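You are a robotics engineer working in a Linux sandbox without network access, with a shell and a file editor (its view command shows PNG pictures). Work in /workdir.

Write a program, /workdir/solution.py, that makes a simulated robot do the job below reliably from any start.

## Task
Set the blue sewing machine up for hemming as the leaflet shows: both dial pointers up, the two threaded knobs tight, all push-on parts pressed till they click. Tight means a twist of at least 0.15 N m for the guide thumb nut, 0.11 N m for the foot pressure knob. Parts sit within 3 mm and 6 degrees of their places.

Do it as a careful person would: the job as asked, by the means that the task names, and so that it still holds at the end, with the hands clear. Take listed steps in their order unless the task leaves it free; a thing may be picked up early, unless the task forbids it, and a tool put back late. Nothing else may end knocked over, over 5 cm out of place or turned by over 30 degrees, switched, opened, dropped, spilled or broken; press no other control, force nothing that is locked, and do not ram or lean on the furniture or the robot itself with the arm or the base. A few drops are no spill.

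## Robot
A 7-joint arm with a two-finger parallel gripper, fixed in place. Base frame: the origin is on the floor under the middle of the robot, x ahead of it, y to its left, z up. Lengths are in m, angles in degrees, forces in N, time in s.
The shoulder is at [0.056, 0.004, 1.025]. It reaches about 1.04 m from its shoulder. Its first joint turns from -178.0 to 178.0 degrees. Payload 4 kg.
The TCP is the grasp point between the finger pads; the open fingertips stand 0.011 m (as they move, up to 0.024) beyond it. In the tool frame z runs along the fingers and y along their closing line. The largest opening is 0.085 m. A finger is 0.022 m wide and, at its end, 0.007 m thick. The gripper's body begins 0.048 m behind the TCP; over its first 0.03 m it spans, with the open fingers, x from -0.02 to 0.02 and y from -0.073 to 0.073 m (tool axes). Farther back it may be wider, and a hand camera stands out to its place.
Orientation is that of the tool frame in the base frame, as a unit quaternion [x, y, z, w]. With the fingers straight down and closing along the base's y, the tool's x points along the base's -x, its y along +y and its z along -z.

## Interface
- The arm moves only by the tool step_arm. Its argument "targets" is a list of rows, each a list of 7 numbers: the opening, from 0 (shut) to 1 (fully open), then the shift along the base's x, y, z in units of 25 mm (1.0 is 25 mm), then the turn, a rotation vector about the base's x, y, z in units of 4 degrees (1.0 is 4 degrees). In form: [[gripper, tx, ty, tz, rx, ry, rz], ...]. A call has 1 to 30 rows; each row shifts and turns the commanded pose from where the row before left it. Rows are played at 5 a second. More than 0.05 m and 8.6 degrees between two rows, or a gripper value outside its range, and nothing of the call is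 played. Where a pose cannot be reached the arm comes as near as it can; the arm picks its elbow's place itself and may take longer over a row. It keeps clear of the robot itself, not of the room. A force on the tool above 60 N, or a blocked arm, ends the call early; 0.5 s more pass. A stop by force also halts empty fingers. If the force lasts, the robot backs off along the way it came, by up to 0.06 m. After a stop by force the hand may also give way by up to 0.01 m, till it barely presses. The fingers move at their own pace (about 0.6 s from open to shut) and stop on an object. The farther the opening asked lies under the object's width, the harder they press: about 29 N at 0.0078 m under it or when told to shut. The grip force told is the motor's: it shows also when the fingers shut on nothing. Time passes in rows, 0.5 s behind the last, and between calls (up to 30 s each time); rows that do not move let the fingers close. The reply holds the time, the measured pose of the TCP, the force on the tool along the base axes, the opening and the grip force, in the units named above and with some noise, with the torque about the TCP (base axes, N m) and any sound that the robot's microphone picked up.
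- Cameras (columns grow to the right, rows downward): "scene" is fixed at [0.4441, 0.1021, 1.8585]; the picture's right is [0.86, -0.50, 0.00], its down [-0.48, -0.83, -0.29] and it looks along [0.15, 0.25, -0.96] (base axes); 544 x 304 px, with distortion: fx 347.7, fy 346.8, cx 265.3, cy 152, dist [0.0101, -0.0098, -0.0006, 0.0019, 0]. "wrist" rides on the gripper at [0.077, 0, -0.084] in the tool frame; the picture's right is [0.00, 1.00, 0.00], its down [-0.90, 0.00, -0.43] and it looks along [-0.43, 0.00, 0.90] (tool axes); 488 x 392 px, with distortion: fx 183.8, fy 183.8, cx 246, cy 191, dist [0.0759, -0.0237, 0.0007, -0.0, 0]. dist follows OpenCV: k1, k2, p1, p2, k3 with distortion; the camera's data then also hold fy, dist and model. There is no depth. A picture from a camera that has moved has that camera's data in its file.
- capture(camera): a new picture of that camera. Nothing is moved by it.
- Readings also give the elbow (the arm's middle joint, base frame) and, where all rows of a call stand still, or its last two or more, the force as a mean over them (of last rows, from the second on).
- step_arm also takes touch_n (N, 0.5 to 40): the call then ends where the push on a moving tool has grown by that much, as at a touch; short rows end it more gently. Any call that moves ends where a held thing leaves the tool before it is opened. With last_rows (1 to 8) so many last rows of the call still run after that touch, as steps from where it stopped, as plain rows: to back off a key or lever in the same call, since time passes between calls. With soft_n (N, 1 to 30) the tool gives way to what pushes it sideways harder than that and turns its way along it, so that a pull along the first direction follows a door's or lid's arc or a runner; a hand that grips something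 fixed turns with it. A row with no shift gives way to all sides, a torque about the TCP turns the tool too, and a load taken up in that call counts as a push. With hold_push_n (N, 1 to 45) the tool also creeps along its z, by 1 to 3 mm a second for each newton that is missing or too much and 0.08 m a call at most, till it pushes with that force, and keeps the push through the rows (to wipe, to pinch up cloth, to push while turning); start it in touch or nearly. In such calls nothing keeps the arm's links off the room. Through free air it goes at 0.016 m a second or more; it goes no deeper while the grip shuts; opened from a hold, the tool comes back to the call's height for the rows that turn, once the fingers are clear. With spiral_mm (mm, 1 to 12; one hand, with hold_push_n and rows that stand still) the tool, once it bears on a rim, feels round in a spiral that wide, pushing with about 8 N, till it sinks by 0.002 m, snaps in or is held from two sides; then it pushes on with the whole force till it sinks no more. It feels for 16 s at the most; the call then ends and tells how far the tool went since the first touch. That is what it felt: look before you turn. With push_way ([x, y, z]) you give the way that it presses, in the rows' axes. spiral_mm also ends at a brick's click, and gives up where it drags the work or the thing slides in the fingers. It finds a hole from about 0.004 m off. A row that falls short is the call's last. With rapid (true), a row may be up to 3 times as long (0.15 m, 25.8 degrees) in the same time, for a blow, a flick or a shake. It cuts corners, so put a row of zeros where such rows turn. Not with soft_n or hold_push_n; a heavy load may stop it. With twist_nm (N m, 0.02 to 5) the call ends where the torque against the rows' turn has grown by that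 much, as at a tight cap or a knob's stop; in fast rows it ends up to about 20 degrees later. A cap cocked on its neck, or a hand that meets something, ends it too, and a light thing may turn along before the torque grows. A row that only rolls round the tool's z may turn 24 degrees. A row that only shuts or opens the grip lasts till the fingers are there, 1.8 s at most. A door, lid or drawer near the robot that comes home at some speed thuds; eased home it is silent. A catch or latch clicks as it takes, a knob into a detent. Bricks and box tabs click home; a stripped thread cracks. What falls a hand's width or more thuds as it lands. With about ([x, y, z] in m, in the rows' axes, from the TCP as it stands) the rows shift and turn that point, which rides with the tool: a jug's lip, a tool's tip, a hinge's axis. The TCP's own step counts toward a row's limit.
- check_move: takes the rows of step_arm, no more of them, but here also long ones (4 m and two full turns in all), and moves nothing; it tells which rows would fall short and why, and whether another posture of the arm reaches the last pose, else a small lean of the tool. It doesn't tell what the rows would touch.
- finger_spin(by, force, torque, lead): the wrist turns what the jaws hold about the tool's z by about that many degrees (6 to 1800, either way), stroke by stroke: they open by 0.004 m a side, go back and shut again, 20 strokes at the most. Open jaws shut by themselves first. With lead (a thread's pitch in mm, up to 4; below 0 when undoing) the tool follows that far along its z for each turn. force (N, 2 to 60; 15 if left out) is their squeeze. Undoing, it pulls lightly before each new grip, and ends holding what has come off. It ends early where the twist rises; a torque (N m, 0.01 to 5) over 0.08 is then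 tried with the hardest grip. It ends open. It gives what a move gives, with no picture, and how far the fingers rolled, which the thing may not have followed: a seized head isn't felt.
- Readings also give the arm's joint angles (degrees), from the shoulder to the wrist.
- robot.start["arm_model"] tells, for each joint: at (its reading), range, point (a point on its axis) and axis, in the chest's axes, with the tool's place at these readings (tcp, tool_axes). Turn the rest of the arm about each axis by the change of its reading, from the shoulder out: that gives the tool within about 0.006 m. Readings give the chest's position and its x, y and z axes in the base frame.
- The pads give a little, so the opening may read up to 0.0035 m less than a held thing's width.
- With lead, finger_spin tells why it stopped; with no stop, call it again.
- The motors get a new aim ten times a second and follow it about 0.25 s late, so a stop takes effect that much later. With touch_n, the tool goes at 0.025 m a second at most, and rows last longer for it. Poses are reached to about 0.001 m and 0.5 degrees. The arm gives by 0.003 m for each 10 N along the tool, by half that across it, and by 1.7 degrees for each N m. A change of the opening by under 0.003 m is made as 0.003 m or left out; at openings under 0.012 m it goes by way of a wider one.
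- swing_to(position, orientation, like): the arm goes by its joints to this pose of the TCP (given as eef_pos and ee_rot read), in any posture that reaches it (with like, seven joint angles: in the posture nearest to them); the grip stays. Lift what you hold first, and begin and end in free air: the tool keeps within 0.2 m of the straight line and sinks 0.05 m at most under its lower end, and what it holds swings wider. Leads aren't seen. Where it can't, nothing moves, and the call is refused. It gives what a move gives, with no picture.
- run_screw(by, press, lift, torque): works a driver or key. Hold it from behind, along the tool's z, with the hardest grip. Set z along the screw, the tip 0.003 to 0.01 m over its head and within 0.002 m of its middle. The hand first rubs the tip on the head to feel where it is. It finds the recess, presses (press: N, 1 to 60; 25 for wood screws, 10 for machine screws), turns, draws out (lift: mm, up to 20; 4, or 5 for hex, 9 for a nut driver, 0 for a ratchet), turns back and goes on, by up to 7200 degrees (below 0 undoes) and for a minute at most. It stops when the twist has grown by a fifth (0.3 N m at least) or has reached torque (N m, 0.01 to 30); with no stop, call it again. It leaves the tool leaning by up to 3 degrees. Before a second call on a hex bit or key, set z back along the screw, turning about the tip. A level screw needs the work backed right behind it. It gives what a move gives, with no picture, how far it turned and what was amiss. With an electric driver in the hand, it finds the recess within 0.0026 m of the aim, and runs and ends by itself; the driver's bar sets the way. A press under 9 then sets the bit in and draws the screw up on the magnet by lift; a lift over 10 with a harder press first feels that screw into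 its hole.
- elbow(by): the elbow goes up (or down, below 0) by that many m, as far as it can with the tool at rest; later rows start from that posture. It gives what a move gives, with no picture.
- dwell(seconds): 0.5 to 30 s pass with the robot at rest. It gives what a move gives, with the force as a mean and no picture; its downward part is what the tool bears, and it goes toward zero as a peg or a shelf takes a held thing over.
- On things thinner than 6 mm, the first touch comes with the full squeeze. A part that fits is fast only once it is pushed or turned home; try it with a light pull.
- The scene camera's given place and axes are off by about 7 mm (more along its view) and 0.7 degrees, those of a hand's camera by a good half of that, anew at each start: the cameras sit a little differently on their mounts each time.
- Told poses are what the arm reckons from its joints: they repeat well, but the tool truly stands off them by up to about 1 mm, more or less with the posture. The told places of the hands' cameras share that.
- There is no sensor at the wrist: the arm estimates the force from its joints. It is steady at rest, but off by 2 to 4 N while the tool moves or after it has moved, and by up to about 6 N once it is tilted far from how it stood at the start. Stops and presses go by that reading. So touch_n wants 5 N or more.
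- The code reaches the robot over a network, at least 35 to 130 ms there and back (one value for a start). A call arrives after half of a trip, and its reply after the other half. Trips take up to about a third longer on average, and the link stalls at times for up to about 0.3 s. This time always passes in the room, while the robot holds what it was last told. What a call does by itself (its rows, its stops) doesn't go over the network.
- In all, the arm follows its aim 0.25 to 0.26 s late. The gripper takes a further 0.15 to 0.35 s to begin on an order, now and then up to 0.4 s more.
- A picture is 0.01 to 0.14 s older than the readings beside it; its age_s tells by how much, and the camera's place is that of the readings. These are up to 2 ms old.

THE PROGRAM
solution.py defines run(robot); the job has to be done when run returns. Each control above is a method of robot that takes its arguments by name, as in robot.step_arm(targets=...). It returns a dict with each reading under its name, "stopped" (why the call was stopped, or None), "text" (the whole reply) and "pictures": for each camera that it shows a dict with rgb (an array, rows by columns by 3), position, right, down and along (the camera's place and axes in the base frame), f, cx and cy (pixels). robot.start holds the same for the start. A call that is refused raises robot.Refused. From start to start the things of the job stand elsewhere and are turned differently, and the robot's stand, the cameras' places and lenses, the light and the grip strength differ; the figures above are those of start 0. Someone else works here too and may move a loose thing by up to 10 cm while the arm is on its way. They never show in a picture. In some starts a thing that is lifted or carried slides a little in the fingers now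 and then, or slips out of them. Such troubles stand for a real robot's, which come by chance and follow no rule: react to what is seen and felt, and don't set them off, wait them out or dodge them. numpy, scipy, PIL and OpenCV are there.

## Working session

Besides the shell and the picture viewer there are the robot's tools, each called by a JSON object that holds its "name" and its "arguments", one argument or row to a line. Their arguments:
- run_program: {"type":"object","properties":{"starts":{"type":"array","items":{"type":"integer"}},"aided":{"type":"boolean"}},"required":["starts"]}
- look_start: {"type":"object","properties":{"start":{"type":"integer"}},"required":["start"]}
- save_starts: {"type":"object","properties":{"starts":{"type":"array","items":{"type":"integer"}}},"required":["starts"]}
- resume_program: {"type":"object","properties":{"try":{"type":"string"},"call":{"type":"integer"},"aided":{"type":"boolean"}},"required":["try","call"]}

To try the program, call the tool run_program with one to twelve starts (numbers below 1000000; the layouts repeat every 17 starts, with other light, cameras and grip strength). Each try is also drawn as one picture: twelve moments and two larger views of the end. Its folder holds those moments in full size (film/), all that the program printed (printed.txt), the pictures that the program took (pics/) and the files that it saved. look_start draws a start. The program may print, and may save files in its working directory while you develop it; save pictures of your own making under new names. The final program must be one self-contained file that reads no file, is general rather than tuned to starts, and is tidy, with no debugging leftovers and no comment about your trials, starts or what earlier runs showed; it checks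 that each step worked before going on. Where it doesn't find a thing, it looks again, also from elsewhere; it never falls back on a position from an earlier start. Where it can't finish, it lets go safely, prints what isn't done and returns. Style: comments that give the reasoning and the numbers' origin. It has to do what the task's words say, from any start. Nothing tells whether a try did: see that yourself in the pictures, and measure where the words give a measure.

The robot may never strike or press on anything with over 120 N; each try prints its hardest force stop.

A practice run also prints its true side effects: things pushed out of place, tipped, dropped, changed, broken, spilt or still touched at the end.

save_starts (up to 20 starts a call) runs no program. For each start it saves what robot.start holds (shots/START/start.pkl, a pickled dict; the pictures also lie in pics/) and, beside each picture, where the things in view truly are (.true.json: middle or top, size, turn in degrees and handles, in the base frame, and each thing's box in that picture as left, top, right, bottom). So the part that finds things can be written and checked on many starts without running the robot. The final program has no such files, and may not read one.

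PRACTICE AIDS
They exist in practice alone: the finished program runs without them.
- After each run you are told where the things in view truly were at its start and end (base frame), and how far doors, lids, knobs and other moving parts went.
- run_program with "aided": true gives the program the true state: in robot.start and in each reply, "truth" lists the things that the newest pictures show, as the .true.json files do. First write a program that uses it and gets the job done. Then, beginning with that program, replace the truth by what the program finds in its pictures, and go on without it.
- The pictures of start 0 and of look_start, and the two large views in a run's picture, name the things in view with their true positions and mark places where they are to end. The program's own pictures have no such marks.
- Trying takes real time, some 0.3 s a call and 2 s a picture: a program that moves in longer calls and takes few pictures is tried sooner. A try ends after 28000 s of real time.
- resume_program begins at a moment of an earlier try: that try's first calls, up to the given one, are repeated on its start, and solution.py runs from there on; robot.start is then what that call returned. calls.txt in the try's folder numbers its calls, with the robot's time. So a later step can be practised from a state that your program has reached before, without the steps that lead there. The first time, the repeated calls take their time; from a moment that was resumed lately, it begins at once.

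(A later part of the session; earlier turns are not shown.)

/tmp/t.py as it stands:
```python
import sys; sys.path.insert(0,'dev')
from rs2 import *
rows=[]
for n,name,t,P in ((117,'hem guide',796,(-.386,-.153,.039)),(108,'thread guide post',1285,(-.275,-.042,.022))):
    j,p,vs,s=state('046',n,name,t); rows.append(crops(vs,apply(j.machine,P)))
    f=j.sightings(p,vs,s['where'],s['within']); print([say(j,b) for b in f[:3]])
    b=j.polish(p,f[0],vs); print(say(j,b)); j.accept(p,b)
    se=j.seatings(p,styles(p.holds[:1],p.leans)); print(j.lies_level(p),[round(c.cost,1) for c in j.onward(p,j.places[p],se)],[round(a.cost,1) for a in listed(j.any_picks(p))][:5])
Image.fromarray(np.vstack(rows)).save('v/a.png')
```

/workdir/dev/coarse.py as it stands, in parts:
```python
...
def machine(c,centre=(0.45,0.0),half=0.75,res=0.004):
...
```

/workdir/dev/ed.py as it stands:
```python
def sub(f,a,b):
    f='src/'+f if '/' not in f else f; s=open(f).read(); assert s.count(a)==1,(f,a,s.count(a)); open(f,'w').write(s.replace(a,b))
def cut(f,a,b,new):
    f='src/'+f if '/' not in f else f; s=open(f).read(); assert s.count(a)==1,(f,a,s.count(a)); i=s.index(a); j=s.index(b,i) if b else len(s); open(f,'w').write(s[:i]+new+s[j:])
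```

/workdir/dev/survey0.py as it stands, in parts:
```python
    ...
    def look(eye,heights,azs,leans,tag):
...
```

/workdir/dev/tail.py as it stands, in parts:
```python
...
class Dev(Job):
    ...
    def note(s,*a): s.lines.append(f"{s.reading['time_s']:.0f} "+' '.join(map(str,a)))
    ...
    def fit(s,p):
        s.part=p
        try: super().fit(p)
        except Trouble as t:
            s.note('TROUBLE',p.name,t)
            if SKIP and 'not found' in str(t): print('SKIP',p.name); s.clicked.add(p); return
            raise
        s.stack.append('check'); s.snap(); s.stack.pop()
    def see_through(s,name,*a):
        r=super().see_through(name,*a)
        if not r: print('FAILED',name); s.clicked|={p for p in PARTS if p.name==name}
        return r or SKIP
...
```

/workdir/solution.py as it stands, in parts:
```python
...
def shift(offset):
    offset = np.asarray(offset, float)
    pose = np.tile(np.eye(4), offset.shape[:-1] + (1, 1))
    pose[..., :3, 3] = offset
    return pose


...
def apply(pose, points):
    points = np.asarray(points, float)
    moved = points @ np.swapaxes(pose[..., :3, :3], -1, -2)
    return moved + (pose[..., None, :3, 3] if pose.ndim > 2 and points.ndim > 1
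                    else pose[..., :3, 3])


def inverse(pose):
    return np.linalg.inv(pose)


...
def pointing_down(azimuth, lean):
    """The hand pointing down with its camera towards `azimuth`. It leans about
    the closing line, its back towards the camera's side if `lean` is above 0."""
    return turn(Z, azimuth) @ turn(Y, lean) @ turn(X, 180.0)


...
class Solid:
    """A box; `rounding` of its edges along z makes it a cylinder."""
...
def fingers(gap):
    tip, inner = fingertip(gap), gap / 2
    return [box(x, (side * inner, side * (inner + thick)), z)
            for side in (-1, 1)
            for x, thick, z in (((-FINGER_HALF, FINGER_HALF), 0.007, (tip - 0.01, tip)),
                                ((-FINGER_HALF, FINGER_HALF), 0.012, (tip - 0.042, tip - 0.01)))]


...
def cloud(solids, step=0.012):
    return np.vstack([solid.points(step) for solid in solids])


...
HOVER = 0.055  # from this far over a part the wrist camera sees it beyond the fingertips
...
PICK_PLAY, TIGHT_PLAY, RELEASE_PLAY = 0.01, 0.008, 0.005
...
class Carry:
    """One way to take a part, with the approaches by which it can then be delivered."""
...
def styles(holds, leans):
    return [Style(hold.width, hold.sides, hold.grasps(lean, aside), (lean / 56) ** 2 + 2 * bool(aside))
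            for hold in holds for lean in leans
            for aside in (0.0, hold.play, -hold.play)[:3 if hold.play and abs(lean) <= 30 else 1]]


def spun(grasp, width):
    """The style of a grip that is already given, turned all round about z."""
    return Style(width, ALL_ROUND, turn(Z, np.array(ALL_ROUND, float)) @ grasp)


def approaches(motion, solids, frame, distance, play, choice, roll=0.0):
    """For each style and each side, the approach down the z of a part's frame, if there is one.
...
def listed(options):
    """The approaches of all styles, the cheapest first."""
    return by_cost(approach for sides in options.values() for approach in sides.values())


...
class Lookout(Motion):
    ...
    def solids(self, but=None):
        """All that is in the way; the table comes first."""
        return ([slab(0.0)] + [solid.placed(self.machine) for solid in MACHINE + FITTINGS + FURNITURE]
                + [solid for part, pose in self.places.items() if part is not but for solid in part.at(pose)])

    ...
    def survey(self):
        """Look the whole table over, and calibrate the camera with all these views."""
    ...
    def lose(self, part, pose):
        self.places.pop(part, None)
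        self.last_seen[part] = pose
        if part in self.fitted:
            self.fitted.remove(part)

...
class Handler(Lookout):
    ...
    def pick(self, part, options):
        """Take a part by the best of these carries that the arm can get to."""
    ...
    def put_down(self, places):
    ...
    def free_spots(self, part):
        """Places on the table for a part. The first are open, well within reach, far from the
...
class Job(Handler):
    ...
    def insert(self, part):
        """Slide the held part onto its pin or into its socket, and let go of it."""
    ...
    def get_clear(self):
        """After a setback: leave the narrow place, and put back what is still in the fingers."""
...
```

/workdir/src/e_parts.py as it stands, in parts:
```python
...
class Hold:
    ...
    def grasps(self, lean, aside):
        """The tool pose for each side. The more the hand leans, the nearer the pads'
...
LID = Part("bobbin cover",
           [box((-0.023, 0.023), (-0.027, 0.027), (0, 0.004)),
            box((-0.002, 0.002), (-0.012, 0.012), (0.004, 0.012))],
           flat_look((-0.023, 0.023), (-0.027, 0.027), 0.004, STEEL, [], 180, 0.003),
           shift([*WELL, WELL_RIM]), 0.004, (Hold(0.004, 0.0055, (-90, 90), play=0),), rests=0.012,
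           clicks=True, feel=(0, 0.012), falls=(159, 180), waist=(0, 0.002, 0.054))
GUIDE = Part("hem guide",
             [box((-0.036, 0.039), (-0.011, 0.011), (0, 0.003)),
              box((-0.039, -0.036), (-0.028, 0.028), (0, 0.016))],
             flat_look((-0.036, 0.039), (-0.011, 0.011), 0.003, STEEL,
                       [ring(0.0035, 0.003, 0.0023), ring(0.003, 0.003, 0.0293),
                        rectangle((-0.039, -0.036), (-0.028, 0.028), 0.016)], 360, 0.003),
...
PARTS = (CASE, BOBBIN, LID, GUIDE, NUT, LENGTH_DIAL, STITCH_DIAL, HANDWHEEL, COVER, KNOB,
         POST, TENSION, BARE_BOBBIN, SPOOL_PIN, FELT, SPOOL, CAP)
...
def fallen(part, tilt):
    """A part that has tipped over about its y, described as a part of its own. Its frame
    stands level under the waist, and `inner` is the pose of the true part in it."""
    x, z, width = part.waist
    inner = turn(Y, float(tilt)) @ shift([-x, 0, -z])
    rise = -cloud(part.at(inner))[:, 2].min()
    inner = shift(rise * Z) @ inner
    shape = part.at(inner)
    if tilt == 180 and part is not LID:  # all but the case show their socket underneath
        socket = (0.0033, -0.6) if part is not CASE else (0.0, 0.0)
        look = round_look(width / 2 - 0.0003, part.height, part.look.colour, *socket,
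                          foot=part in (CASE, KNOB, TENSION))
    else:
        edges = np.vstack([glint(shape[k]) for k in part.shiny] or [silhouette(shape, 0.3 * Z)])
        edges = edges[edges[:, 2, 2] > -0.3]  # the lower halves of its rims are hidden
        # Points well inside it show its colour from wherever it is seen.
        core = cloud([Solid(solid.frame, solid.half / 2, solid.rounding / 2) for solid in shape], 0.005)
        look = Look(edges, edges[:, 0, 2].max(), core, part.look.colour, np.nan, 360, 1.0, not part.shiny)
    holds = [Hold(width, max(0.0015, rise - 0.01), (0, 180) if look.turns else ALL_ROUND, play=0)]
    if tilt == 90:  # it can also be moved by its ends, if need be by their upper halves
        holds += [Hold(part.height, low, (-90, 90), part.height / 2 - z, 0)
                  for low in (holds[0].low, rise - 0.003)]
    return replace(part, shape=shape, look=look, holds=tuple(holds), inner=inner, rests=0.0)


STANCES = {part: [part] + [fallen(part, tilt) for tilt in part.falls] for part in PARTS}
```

View /workdir/v/a.png

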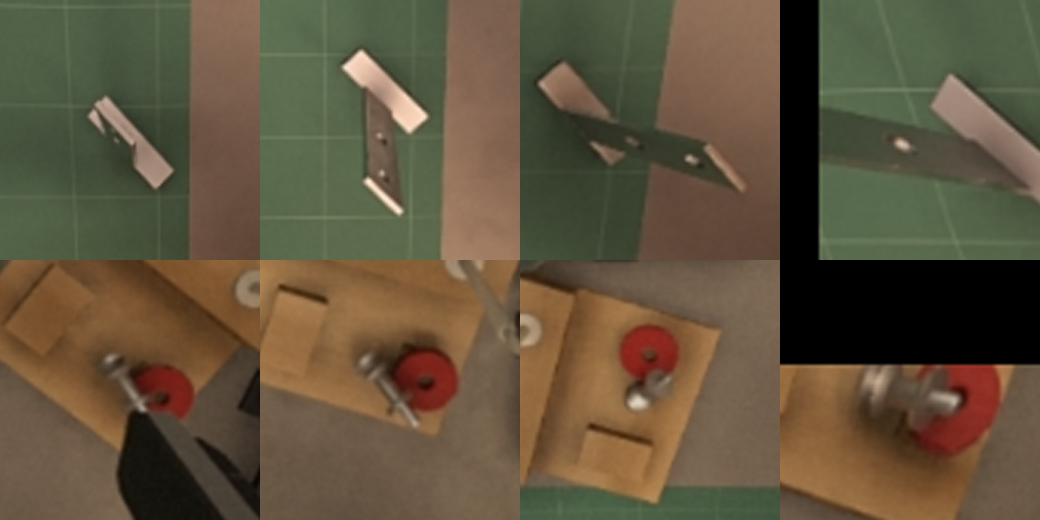

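```bash
cd /workdir && export OMP_NUM_THREADS=1 OPENBLAS_NUM_THREADS=1 && python3 - <<'EOF'
import sys
sys.path.insert(0,'dev')
from ed import sub
sub('src/e_parts.py','''        # Points well inside it show its colour from wherever it is seen.
        core = cloud([Solid(solid.frame, solid.half / 2, solid.rounding / 2) for solid in shape], 0.005)
''','''        # Points well inside it show its colour from wherever it is seen, but a plate on end is a mirror.
        core = cloud([Solid(solid.frame, solid.half / 2, solid.rounding / 2) for solid in shape], 0.005)
        core = core[core[:, 2] < 2 * rise + 0.015]
''')
EOF
dev/build.sh; python3 /tmp/t.py; python3 - <<'EOF'
import sys; sys.path.insert(0,'.')
from solution import *
for p in PARTS:
    for s in STANCES[p][1:]:
        n=len(cloud([Solid(o.frame,o.half/2,o.rounding/2) for o in s.shape],.005))
        if s.look.turns and n!=len(s.look.face): print(p.name,n,len(s.look.face))
EOF
cat > dev/xguide.py <<'EOF'

class XG(Dev):
    """practice only: the guide's first try is aimed beside the stud; or it is stood on its fence first"""
    miss=None
    def screw(s,p): pass
    def come_in(s,t,way,*a):
        if s.miss is not None and s.stack[-1]=='insert' and s.held is GUIDE:
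            t=shift(s.machine[:3,:3]@s.miss)@t; s.note('MISS',s.miss); s.miss=None
        return super().come_in(t,way,*a)
    def stand(s,p):
        st=styles(p.holds[1:],(-45,45)); pk=approaches(s,s.solids(but=p),s.places[p],HOVER,PICK_PLAY,st); opts=[]
        for y in pk:
            for k,a in pk[y].items():
                for lean in (-45,45):
                    tool=pointing_down(0.,lean)
                    if (tool@inverse(y.grasps[k]))[2,0]>.98: opts.append((Carry(y.width,y.grasps[k],a,[a]),tool))
        if not opts: return s.note('no stand')
        c,tool=min(opts,key=lambda o:o[0].cost); s.pick(p,[c]); pts=apply(tool@inverse(s.carry.grasp),p.points)
        low=min(pts[:,2].min(),apply(tool,cloud(fingers(c.width)))[:,2].min()-.001); tool=shift(-np.r_[pts[:,:2].mean(0),low])@tool
        for spot in s.free_spots(p):
            pl=listed(approaches(s,s.solids(but=p),shift(spot),.04,RELEASE_PLAY,[spun(tool,c.width)]))
            if pl: break
        s.put_down(pl); s.note('STOOD')
        if p in s.places: s.lose(p,s.places[p])
    def run(s):
        s.survey(); rng=np.random.default_rng(int(abs(s.machine[0,3])*1e6)); a=rng.uniform(0,6.28)
        s.see_through('lid',s.fit,LID)
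        if rng.random()<.35: s.part=GUIDE; s.see_through('stand',s.stand,GUIDE)
        else: s.miss=np.array([np.cos(a),np.sin(a),0])*rng.uniform(.003,.006)
        for s.setbacks in range(4):
            try: s.get_clear(); s.fit(GUIDE); break
            except Trouble: pass
        print('\n'.join(re.sub(r'\s+',' ',l.replace('hem guide','').replace('array','')) for l in s.lines if 'SIGHT' not in l and 'REFUSED' not in l))
DEV=XG
EOF
dev/build.sh dev/tail.py dev/xguide.py; python3 -c "import solution"
```

```text
['[-387. -153.   39.] t90 s0.39', '[-309.  -73.   19.] t170 s0.06', '[-338.  -37.   19.] t170 s0.06']
[-387. -153.   41.] t90 s0.50
True [1.5, 1.5, 1.8, 2.1, 2.4, 2.7, 3.1, 3.6, 3.9, 4.4, 4.5] [0.0, 0.0, 0.0, 0.0, 0.0]
['[-260.  -48.   27.] t0 s0.29', '[-181.  -23.   63.] t90 s0.09', '[-312.   16.   27.] t0 s0.05']
[-260.  -48.   27.] t0 s0.29
True [0.0, 0.0, 0.0, 0.1, 0.1, 0.1, 0.1, 0.1, 0.1, 0.4, 0.4, 0.4, 0.4, 0.4, 0.4, 0.8, 0.8, 0.8, 0.8, 0.8, 0.8, 1.5, 1.5, 1.5, 4.0, 4.0, 4.0, 4.0, 4.0, 4.0, 4.1, 4.1, 4.1, 4.1, 4.1, 4.1, 4.1, 4.1, 4.1, 4.1, 4.1, 4.1, 4.4, 4.4, 4.4, 4.4, 4.4, 4.4, 4.4, 4.4, 4.4, 4.4, 4.4, 4.4] [0.0, 0.0, 0.0, 0.0, 0.0]
hem guide 114 42
```

{"name": "run_program", "arguments": {
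  "starts": [119,120,121,123,124,126,127,129],
  "aided": true
}}

```text
start 119: the program ran to its end; ended at 505 s after 296 calls; force stops 0; side effects: none; picture: runs/047_start119/film.png
truly, at the start (base frame, m): bobbin case middle [0.5, 0.193, 0.747], turned -52.0 degrees; wound bobbin middle [0.316, 0.232, 0.746], turned -114.0 degrees; hem guide middle [0.282, 0.324, 0.748], turned -43.0 degrees; top cover middle [0.442, 0.152, 0.746], turned -45.0 degrees; spool felt middle [0.361, 0.395, 0.754], turned -45.0 degrees; hemming thread spool middle [0.757, 0.159, 0.768], turned -158.0 degrees; bare steel bobbin middle [0.621, 0.072, 0.746], turned 153.0 degrees; bobbin cover middle [0.314, 0.442, 0.758], turned -45.0 degrees; guide thumb nut middle [0.614, 0.414, 0.745], turned -27.0 degrees; stitch dial middle [0.649, 0.008, 0.749], turned -11.0 degrees; length dial middle [0.703, 0.099, 0.749], turned -109.0 degrees; small handwheel middle [0.825, 0.207, 0.751], turned 77.0 degrees; foot pressure knob middle [0.366, 0.284, 0.749], turned -101.0 degrees; thread guide post middle [0.356, 0.491, 0.766], turned -45.0 degrees; tension wheel middle [0.35, 0.156, 0.747], turned 55.0 degrees; spool pin middle [0.406, 0.442, 0.791], turned -45.0 degrees
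truly, at the end (base frame, m): bobbin case middle [0.5, 0.193, 0.747], turned -52.0 degrees; wound bobbin middle [0.316, 0.232, 0.746], turned -114.0 degrees; hem guide middle [0.512, 0.271, 0.803], turned -45.0 degrees; top cover middle [0.442, 0.152, 0.746], turned -45.0 degrees; spool felt middle [0.361, 0.395, 0.754], turned -45.0 degrees; hemming thread spool middle [0.757, 0.159, 0.768], turned -158.0 degrees; bare steel bobbin middle [0.621, 0.072, 0.746], turned 153.0 degrees; bobbin cover middle [0.464, 0.322, 0.797], turned 135.0 degrees; stitch dial middle [0.649, 0.008, 0.749], turned -11.0 degrees; length dial middle [0.703, 0.099, 0.749], turned -109.0 degrees; small handwheel middle [0.825, 0.207, 0.751], turned 77.0 degrees; foot pressure knob middle [0.366, 0.284, 0.749], turned -101.0 degrees; tension wheel middle [0.35, 0.156, 0.747], turned 55.0 degrees; spool pin middle [0.406, 0.442, 0.791], turned -45.0 degrees; spool cap middle [0.704, 0.391, 0.747], turned 150.0 degrees; pin rack middle [0.353, 0.438, 0.749], turned -45.0 degrees
243 STOOD
331 ACCEPT [-298 -232 39] t90 s0.65 truth (([-298, -232, 40]), 90)
423 ACCEPT [-309 -232 8] t0 s0.76 truth (([-308, -232, 9]), 0)
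502 HEIGHT -0.4

start 120: the program ran to its end; ended at 415 s after 242 calls; force stops 0; side effects: none; picture: runs/047_start120/film.png
truly, at the start (base frame, m): bobbin case middle [0.272, 0.641, 0.747], turned -111.0 degrees; wound bobbin middle [0.116, 0.405, 0.746], turned -151.0 degrees; hem guide middle [0.061, 0.329, 0.748], turned 165.0 degrees; top cover middle [0.288, 0.307, 0.746], turned -3.0 degrees; spool felt middle [0.12, 0.492, 0.754], turned -12.0 degrees; hemming thread spool middle [0.551, 0.577, 0.768], turned -22.0 degrees; bare steel bobbin middle [0.683, 0.282, 0.746], turned 56.0 degrees; bobbin cover middle [0.056, 0.506, 0.758], turned -12.0 degrees; guide thumb nut middle [0.454, 0.36, 0.745], turned -141.0 degrees; stitch dial middle [0.581, 0.459, 0.749], turned 73.0 degrees; length dial middle [0.675, 0.444, 0.749], turned 116.0 degrees; small handwheel middle [0.583, 0.664, 0.751], turned -126.0 degrees; foot pressure knob middle [0.356, 0.376, 0.749], turned 166.0 degrees; thread guide post middle [0.064, 0.57, 0.766], turned -12.0 degrees; tension wheel middle [0.538, 0.385, 0.747], turned 67.0 degrees; spool pin middle [0.132, 0.556, 0.791], turned -12.0 degrees
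truly, at the end (base frame, m): bobbin case middle [0.272, 0.641, 0.747], turned -111.0 degrees; wound bobbin middle [0.116, 0.405, 0.746], turned -151.0 degrees; hem guide middle [0.321, 0.454, 0.803], turned 0.0 degrees; top cover middle [0.288, 0.307, 0.746], turned -3.0 degrees; spool felt middle [0.12, 0.492, 0.754], turned -12.0 degrees; hemming thread spool middle [0.551, 0.577, 0.768], turned -22.0 degrees; bare steel bobbin middle [0.683, 0.282, 0.746], turned 56.0 degrees; bobbin cover middle [0.25, 0.456, 0.797], turned -180.0 degrees; guide thumb nut middle [0.454, 0.36, 0.745], turned -141.0 degrees; stitch dial middle [0.581, 0.459, 0.749], turned 73.0 degrees; length dial middle [0.675, 0.444, 0.749], turned 116.0 degrees; small handwheel middle [0.583, 0.664, 0.751], turned -126.0 degrees; foot pressure knob middle [0.356, 0.376, 0.749], turned 166.0 degrees; thread guide post middle [0.064, 0.57, 0.766], turned -12.0 degrees; tension wheel middle [0.538, 0.385, 0.747], turned 67.0 degrees; spool pin middle [0.132, 0.556, 0.791], turned -12.0 degrees
231 MISS [ 0.00144323 -0.00466942 0. ]
267 HEIGHT -2.8
269 TROUBLE it does not show in its place
329 ACCEPT [-73 -95 63] t0 s0.65 truth (([-71, -94, 64]), 0)
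412 HEIGHT 0.1

start 121: the program ran to its end; ended at 271 s after 168 calls; force stops 0; side effects: none; picture: runs/047_start121/film.png
truly, at the start (base frame, m): bobbin case middle [0.676, -0.115, 0.747], turned 28.0 degrees; wound bobbin middle [0.265, -0.351, 0.746], turned 118.0 degrees; hem guide middle [0.536, -0.086, 0.748], turned -107.0 degrees; top cover middle [0.202, -0.288, 0.746], turned -133.0 degrees; spool felt middle [0.593, -0.306, 0.754], turned -113.0 degrees; hemming thread spool middle [0.288, -0.68, 0.768], turned -70.0 degrees; bare steel bobbin middle [0.191, -0.53, 0.746], turned -46.0 degrees; bobbin cover middle [0.619, -0.245, 0.758], turned -113.0 degrees; guide thumb nut middle [0.31, -0.15, 0.745], turned 120.0 degrees; stitch dial middle [0.279, -0.585, 0.749], turned -37.0 degrees; length dial middle [0.105, -0.58, 0.749], turned 4.0 degrees; small handwheel middle [0.483, -0.543, 0.751], turned -65.0 degrees; foot pressure knob middle [0.122, -0.492, 0.749], turned 117.0 degrees; thread guide post middle [0.681, -0.266, 0.766], turned -113.0 degrees; tension wheel middle [0.31, -0.296, 0.747], turned -70.0 degrees; spool pin middle [0.653, -0.331, 0.791], turned -113.0 degrees
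truly, at the end (base frame, m): bobbin case middle [0.676, -0.115, 0.747], turned 28.0 degrees; wound bobbin middle [0.265, -0.351, 0.746], turned 118.0 degrees; hem guide middle [0.377, -0.337, 0.803], turned -137.0 degrees; top cover middle [0.202, -0.288, 0.746], turned -133.0 degrees; spool felt middle [0.593, -0.306, 0.754], turned -113.0 degrees; hemming thread spool middle [0.288, -0.68, 0.768], turned -70.0 degrees; bare steel bobbin middle [0.191, -0.53, 0.746], turned -46.0 degrees; bobbin cover middle [0.428, -0.287, 0.797], turned -135.0 degrees; stitch dial middle [0.279, -0.585, 0.749], turned -37.0 degrees; length dial middle [0.105, -0.58, 0.749], turned 4.0 degrees; small handwheel middle [0.483, -0.543, 0.751], turned -65.0 degrees; foot pressure knob middle [0.122, -0.492, 0.749], turned 117.0 degrees; thread guide post middle [0.681, -0.266, 0.766], turned -113.0 degrees; tension wheel middle [0.31, -0.296, 0.747], turned -70.0 degrees; spool pin middle [0.653, -0.331, 0.791], turned -113.0 degrees; spool cap middle [0.534, -0.408, 0.747], turned 139.0 degrees
225 MISS [ 0.00307879 -0.00244034 0. ]
268 HEIGHT 0.3

start 123: the program ran to its end; ended at 225 s after 137 calls; force stops 0; side effects: none; picture: runs/047_start123/film.png
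truly, at the start (base frame, m): bobbin case middle [0.357, 0.036, 0.747], turned -74.0 degrees; wound bobbin middle [0.705, 0.085, 0.746], turned 3.0 degrees; hem guide middle [0.372, -0.049, 0.748], turned 32.0 degrees; top cover middle [0.37, -0.305, 0.746], turned -90.0 degrees; spool felt middle [0.618, -0.098, 0.754], turned -111.0 degrees; hemming thread spool middle [0.406, -0.552, 0.768], turned 69.0 degrees; bare steel bobbin middle [0.31, -0.557, 0.746], turned 123.0 degrees; bobbin cover middle [0.642, -0.036, 0.758], turned -111.0 degrees; guide thumb nut middle [0.537, 0.075, 0.745], turned 44.0 degrees; stitch dial middle [0.49, -0.549, 0.749], turned 83.0 degrees; length dial middle [0.57, -0.58, 0.749], turned 73.0 degrees; small handwheel middle [0.703, -0.485, 0.751], turned 142.0 degrees; foot pressure knob middle [0.431, -0.336, 0.749], turned -24.0 degrees; thread guide post middle [0.704, -0.055, 0.766], turned -111.0 degrees; tension wheel middle [0.383, -0.456, 0.747], turned 70.0 degrees; spool pin middle [0.68, -0.12, 0.791], turned -111.0 degrees
truly, at the end (base frame, m): bobbin case middle [0.357, 0.036, 0.747], turned -74.0 degrees; wound bobbin middle [0.705, 0.085, 0.746], turned 3.0 degrees; hem guide middle [0.369, -0.109, 0.748], turned 36.0 degrees; top cover middle [0.37, -0.305, 0.746], turned -90.0 degrees; spool felt middle [0.618, -0.098, 0.754], turned -111.0 degrees; hemming thread spool middle [0.406, -0.552, 0.768], turned 69.0 degrees; bare steel bobbin middle [0.31, -0.557, 0.746], turned 123.0 degrees; bobbin cover middle [0.506, -0.2, 0.797], turned -90.0 degrees; guide thumb nut middle [0.537, 0.075, 0.745], turned 44.0 degrees; stitch dial middle [0.49, -0.549, 0.749], turned 83.0 degrees; length dial middle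 [0.57, -0.58, 0.749], turned 73.0 degrees; small handwheel middle [0.703, -0.485, 0.751], turned 142.0 degrees; foot pressure knob middle [0.431, -0.336, 0.749], turned -24.0 degrees; tension wheel middle [0.383, -0.456, 0.747], turned 70.0 degrees; spool pin middle [0.68, -0.12, 0.791], turned -111.0 degrees; spool cap middle [0.698, -0.212, 0.747], turned 102.0 degrees
stand: it was not where it had been seen
hem guide .   ,  0.   ,  0.   ,  1.   ]]), entry=0.016, holds=(Hold(width=0.003, low=0.005, sides=(-90, 90), x=-0.0375, play=0.012, on_corner=False), Hold(width=0.056, low=0.002, sides=(0, 180), x=-0.0375, play=0, on_corner=False)), leans=(0, -12, 12, -24, 24, -36, 36, -48), rests=0.0, drop=0.0, clicks=False, twist=0.0, feel=(0.041, 0.003), falls=(190, 270), waist=(-0.0375, 0.008, 0.056), shiny=(), inner=array([[1., 0., 0., 0.],
       [0., 1., 0., 0.],
       [0., 0., 1., 0.],
       [0., 0., 0., 1.]]))

start 124: the program ran to its end; ended at 272 s after 168 calls; force stops 0; side effects: none; picture: runs/047_start124/film.png
truly, at the start (base frame, m): bobbin case middle [0.613, -0.312, 0.747], turned -133.0 degrees; wound bobbin middle [0.784, -0.088, 0.746], turned -81.0 degrees; hem guide middle [0.563, 0.046, 0.748], turned -35.0 degrees; top cover middle [0.386, -0.063, 0.746], turned -122.0 degrees; spool felt middle [0.636, -0.134, 0.754], turned -154.0 degrees; hemming thread spool middle [0.394, -0.602, 0.768], turned 170.0 degrees; bare steel bobbin middle [0.229, -0.232, 0.746], turned 50.0 degrees; bobbin cover middle [0.696, -0.105, 0.758], turned -154.0 degrees; stitch dial middle [0.575, -0.37, 0.749], turned 71.0 degrees; length dial middle [0.154, -0.316, 0.749], turned -87.0 degrees; small handwheel middle [0.237, -0.457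, 0.751], turned -140.0 degrees; foot pressure knob middle [0.498, -0.438, 0.749], turned 65.0 degrees; thread guide post middle [0.729, -0.161, 0.766], turned -154.0 degrees; tension wheel middle [0.257, -0.356, 0.747], turned 153.0 degrees; spool pin middle [0.666, -0.192, 0.791], turned -154.0 degrees; spool cap middle [0.303, -0.43, 0.747], turned 39.0 degrees
truly, at the end (base frame, m): bobbin case middle [0.613, -0.312, 0.747], turned -133.0 degrees; wound bobbin middle [0.784, -0.088, 0.746], turned -81.0 degrees; hem guide middle [0.447, -0.194, 0.803], turned -135.0 degrees; top cover middle [0.386, -0.063, 0.746], turned -122.0 degrees; spool felt middle [0.636, -0.134, 0.754], turned -154.0 degrees; hemming thread spool middle [0.394, -0.602, 0.768], turned 170.0 degrees; bobbin cover middle [0.499, -0.146, 0.797], turned -135.0 degrees; stitch dial middle [0.575, -0.37, 0.749], turned 71.0 degrees; length dial middle [0.154, -0.316, 0.749], turned -87.0 degrees; small handwheel middle [0.237, -0.457, 0.751], turned -140.0 degrees; foot pressure knob middle [0.498, -0.438, 0.749], turned 65.0 degrees; thread guide post middle [0.729, -0.161, 0.766], turned -154.0 degrees; tension wheel middle [0.257, -0.356, 0.747], turned 153.0 degrees; spool pin middle [0.666, -0.192, 0.791], turned -154.0 degrees; spool cap middle [0.303, -0.43, 0.747], turned 39.0 degrees; pin rack middle [0.68, -0.14, 0.749], turned -154.0 degrees
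243 MISS [-0.00202476 -0.00312304 0. ]
269 HEIGHT -0.1

start 126: the program ran to its end; ended at 476 s after 263 calls; force stops 0; side effects: none; picture: runs/047_start126/film.png
truly, at the start (base frame, m): bobbin case middle [0.484, 0.52, 0.747], turned 119.0 degrees; wound bobbin middle [0.162, 0.487, 0.746], turned 167.0 degrees; hem guide middle [0.203, 0.309, 0.748], turned 153.0 degrees; top cover middle [0.406, 0.183, 0.746], turned -45.0 degrees; spool felt middle [0.309, 0.464, 0.754], turned -38.0 degrees; hemming thread spool middle [0.71, 0.284, 0.768], turned 80.0 degrees; bare steel bobbin middle [0.493, 0.019, 0.746], turned -33.0 degrees; bobbin cover middle [0.257, 0.505, 0.758], turned -38.0 degrees; guide thumb nut middle [0.165, 0.565, 0.745], turned 51.0 degrees; stitch dial middle [0.63, 0.393, 0.749], turned 70.0 degrees; length dial middle [0.673, 0.202, 0.749], turned 150.0 degrees; small handwheel middle [0.532, 0.075, 0.751], turned 38.0 degrees; foot pressure knob middle [0.61, 0.023, 0.749], turned -5.0 degrees; thread guide post middle [0.293, 0.559, 0.766], turned -38.0 degrees; tension wheel middle [0.608, 0.156, 0.747], turned 153.0 degrees; spool pin middle [0.348, 0.516, 0.791], turned -38.0 degrees
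truly, at the end (base frame, m): bobbin case middle [0.484, 0.52, 0.747], turned 119.0 degrees; wound bobbin middle [0.162, 0.487, 0.746], turned 167.0 degrees; hem guide middle [0.407, 0.307, 0.803], turned -45.0 degrees; top cover middle [0.406, 0.183, 0.746], turned -45.0 degrees; spool felt middle [0.309, 0.464, 0.754], turned -38.0 degrees; hemming thread spool middle [0.71, 0.284, 0.768], turned 80.0 degrees; bare steel bobbin middle [0.493, 0.019, 0.746], turned -33.0 degrees; bobbin cover middle [0.358, 0.358, 0.797], turned 135.0 degrees; guide thumb nut middle [0.165, 0.565, 0.745], turned 51.0 degrees; stitch dial middle [0.63, 0.393, 0.749], turned 70.0 degrees; length dial middle [0.673, 0.202, 0.749], turned 150.0 degrees; small handwheel middle [0.532, 0.075, 0.751], turned 38.0 degrees; foot pressure knob middle [0.61, 0.023, 0.749], turned -5.0 degrees; thread guide post middle [0.293, 0.559, 0.766], turned -38.0 degrees; tension wheel middle [0.608, 0.156, 0.747], turned 153.0 degrees; spool pin middle [0.348, 0.516, 0.791], turned -38.0 degrees
232 STOOD
271 ACCEPT [-212 -196 8] t0 s0.73 truth (([-212, -197, 7]), 0)
331 TROUBLE it slipped out of the fingers
379 ACCEPT [-167 -162 8] t0 s0.74 truth (([-167, -162, 7]), 0)
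472 HEIGHT -1.0

start 127: the program ran to its end; ended at 328 s after 193 calls; force stops 0; side effects: none; picture: runs/047_start127/film.png
truly, at the start (base frame, m): bobbin case middle [0.381, -0.681, 0.747], turned 180.0 degrees; wound bobbin middle [0.462, -0.387, 0.746], turned 131.0 degrees; hem guide middle [0.63, -0.437, 0.748], turned 10.0 degrees; top cover middle [0.245, -0.32, 0.746], turned -180.0 degrees; spool felt middle [0.465, -0.472, 0.754], turned -174.0 degrees; hemming thread spool middle [-0.017, -0.566, 0.768], turned -101.0 degrees; bare steel bobbin middle [0.037, -0.281, 0.746], turned -10.0 degrees; bobbin cover middle [0.53, -0.465, 0.758], turned -174.0 degrees; guide thumb nut middle [0.472, -0.24, 0.745], turned -114.0 degrees; stitch dial middle [0.066, -0.469, 0.749], turned -95.0 degrees; length dial middle [0.095, -0.657, 0.749], turned 30.0 degrees; small handwheel middle [-0.01, -0.49, 0.751], turned -103.0 degrees; foot pressure knob middle [0.038, -0.374, 0.749], turned -53.0 degrees; thread guide post middle [0.542, -0.529, 0.766], turned -174.0 degrees; tension wheel middle [0.26, -0.379, 0.747], turned -38.0 degrees; spool pin middle [0.473, -0.537, 0.791], turned -174.0 degrees
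truly, at the end (base frame, m): bobbin case middle [0.381, -0.681, 0.747], turned 180.0 degrees; wound bobbin middle [0.462, -0.387, 0.746], turned 131.0 degrees; hem guide middle [0.278, -0.454, 0.803], turned -180.0 degrees; top cover middle [0.245, -0.32, 0.746], turned -180.0 degrees; spool felt middle [0.465, -0.472, 0.754], turned -174.0 degrees; hemming thread spool middle [-0.017, -0.566, 0.768], turned -101.0 degrees; bare steel bobbin middle [0.037, -0.281, 0.746], turned -10.0 degrees; bobbin cover middle [0.35, -0.456, 0.797], turned 180.0 degrees; guide thumb nut middle [0.472, -0.24, 0.745], turned -114.0 degrees; stitch dial middle [0.066, -0.469, 0.749], turned -95.0 degrees; length dial middle [0.095, -0.657, 0.749], turned 30.0 degrees; small handwheel middle [-0.01, -0.49, 0.751], turned -103.0 degrees; thread guide post middle [0.542, -0.529, 0.766], turned -174.0 degrees; tension wheel middle [0.26, -0.379, 0.747], turned -38.0 degrees; spool pin middle [0.473, -0.537, 0.791], turned -174.0 degrees; spool cap middle [0.199, -0.382, 0.747], turned 2.0 degrees
286 MISS [0.00483638 0.00197123 0. ]
324 HEIGHT -0.1

start 129: the program ran to its end; ended at 267 s after 179 calls; force stops 0; side effects: none; picture: runs/047_start129/film.png
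truly, at the start (base frame, m): bobbin case middle [0.088, 0.564, 0.747], turned 23.0 degrees; wound bobbin middle [0.23, 0.834, 0.746], turned -99.0 degrees; hem guide middle [0.058, 0.742, 0.748], turned -74.0 degrees; top cover middle [0.264, 0.419, 0.746], turned -27.0 degrees; spool felt middle [0.199, 0.603, 0.754], turned -28.0 degrees; hemming thread spool middle [0.508, 0.606, 0.768], turned 4.0 degrees; bare steel bobbin middle [0.593, 0.442, 0.746], turned 121.0 degrees; bobbin cover middle [0.141, 0.634, 0.758], turned -28.0 degrees; guide thumb nut middle [0.125, 0.515, 0.745], turned -48.0 degrees; stitch dial middle [0.527, 0.388, 0.751], turned 138.0 degrees; length dial middle [0.44, 0.209, 0.749], turned -92.0 degrees; small handwheel middle [0.629, 0.378, 0.751], turned -67.0 degrees; foot pressure knob middle [0.424, 0.321, 0.749], turned -126.0 degrees; thread guide post middle [0.167, 0.694, 0.766], turned -28.0 degrees; tension wheel middle [0.601, 0.543, 0.747], turned -64.0 degrees; spool pin middle [0.229, 0.661, 0.791], turned -28.0 degrees
truly, at the end (base frame, m): bobbin case middle [0.088, 0.564, 0.747], turned 23.0 degrees; wound bobbin middle [0.23, 0.834, 0.746], turned -99.0 degrees; hem guide middle [0.335, 0.519, 0.803], turned -44.0 degrees; top cover middle [0.264, 0.419, 0.746], turned -27.0 degrees; spool felt middle [0.199, 0.603, 0.754], turned -28.0 degrees; hemming thread spool middle [0.508, 0.606, 0.768], turned 4.0 degrees; bare steel bobbin middle [0.593, 0.442, 0.746], turned 121.0 degrees; bobbin cover middle [0.287, 0.57, 0.797], turned -45.0 degrees; guide thumb nut middle [0.125, 0.515, 0.745], turned -48.0 degrees; stitch dial middle [0.527, 0.388, 0.751], turned 138.0 degrees; length dial middle [0.44,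 0.209, 0.749], turned -92.0 degrees; small handwheel middle [0.629, 0.378, 0.751], turned -67.0 degrees; foot pressure knob middle [0.424, 0.321, 0.749], turned -126.0 degrees; thread guide post middle [0.167, 0.694, 0.766], turned -28.0 degrees; tension wheel middle [0.601, 0.543, 0.747], turned -64.0 degrees; spool pin middle [0.229, 0.661, 0.791], turned -28.0 degrees
243 MISS [-0.00362407 -0.00137175 0. ]
264 HEIGHT -0.2
```

```bash
cd /workdir && cat dev/build.sh && dev/build.sh && python3 -c "import solution; print('ok')" && awk 'length>115 {print FILENAME": "FNR": "length}' src/*.py; wc -l solution.py src/*.py; grep -n -i -E "debug|truth|xguide|start [0-9]|trial|run 0|earlier run" solution.py | head
```

```text
#!/bin/bash
# build.sh [dev tail]: concatenates src/*.py (+ a dev tail) into solution.py
cd /workdir; cat src/*.py "$@" > solution.py
ok
src/i_handler.py: 192: 117
  2266 solution.py
   270 src/a_geometry.py
    43 src/b_model.py
   253 src/c_motion.py
   228 src/d_vision.py
   244 src/e_parts.py
    97 src/f_sight.py
   149 src/f_tfinder.py
   103 src/g_plan.py
   265 src/h_lookout.py
   354 src/i_handler.py
   260 src/j_job.py
  4532 total
```

```bash
cd /workdir && sed -n 180,205p src/i_handler.py
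```

```text
        self.put_down(self.carry.places)

    def free_spots(self, part):
        """Places on the table for a part. The first are open, well within reach, far from the
        table's edge and little out of the way to the part's seat."""
        spots = level_grid(self.machine, (-0.42, 0.27), (-0.235, 0.1), 0.025).reshape(-1, 3)
        room = (distance_to(self.solids(but=part)[1:], spots + 0.005 * Z)
                - max(stance.radius for stance in STANCES[part]))
        stretch = np.linalg.norm((spots - self.arm.shoulder)[:, :2], axis=1)
        ends = (self.held_pose if part is self.held else self.places[part], self.machine @ part.seat)
        way = sum(np.linalg.norm((spots - end[:3, 3])[:, :2], axis=1) for end in ends)
        edge = np.maximum(-0.17 - apply(inverse(self.machine), spots)[:, 1], 0)
        order = np.argsort(((stretch - 0.52) / 0.15) ** 2 - np.minimum(room, 0.07) / 0.02 + way / 0.25 + edge / 0.06)
        chosen = []
        for spot in spots[order][room[order] > 0.02]:
            if all(np.linalg.norm(spot - other) > 0.06 for other in chosen):
                chosen.append(spot)
        return chosen[:10]

    def seatings(self, part, choice):
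        """The approaches by which a part can be brought to its seat."""
        end = self.machine @ part.seat @ shift(part.drop * Z)
        return approaches(self, self.solids(but=part), end, part.entry + STANDOFF - part.drop,
                          RELEASE_PLAY, choice)

    def landings(self, part, grasp, width, sideways=False):
```

```bash
cd /workdir && python3 - <<'E'
import sys
sys.path.insert(0,'dev')
from ed import sub
s=open('src/i_handler.py').read()
a="        order = np.argsort(((stretch - 0.52) / 0.15) ** 2 - np.minimum(room, 0.07) / 0.02 + way / 0.25 + edge / 0.06)\n"
b="        order = np.argsort(((stretch - 0.52) / 0.15) ** 2 - np.minimum(room, 0.07) / 0.02\n                           + way / 0.25 + edge / 0.06)\n"
assert a in s
open('src/i_handler.py','w').write(s.replace(a,b))
E
dev/build.sh && python3 -c "import solution; print('ok')" && cp -r src src_048 && tail -30 solution.py
```

```text
ok
                self.doubt(part)  # it may be upside down

    def withdraw(self):
        posture = high_posture(np.clip(self.joints[0], -100, 100), self.joints[6])
        if not self.travel(self.solids(), self.arm.forward(posture[None])[0][0], posture):
            raise Trouble("there is no free way for the arm")

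    def see_through(self, name, step, *arguments):
        """Do a step, with more tries after setbacks. False if it could not be done."""
        for self.setbacks in range(8):
            try:
                self.get_clear()
                step(*arguments)
                return True
            except (Trouble, self.robot.Refused) as trouble:
                print(f"{name}: {trouble}")
        return False

    def run(self):
        left = list(PARTS)
        if self.see_through("looking round", self.survey):
            while left and self.see_through(left[0].name, self.fit, left[0]):
                # A part that has popped off again meanwhile comes next.
                left = [part for part in PARTS if part in left[1:] or part.clicks and part not in self.clicked]
            self.see_through("taking the hand away", self.withdraw)
        print("Not done: " + ", ".join(part.name for part in left) if left else "The machine is set up.")


def run(robot):
    Job(robot).run()
```

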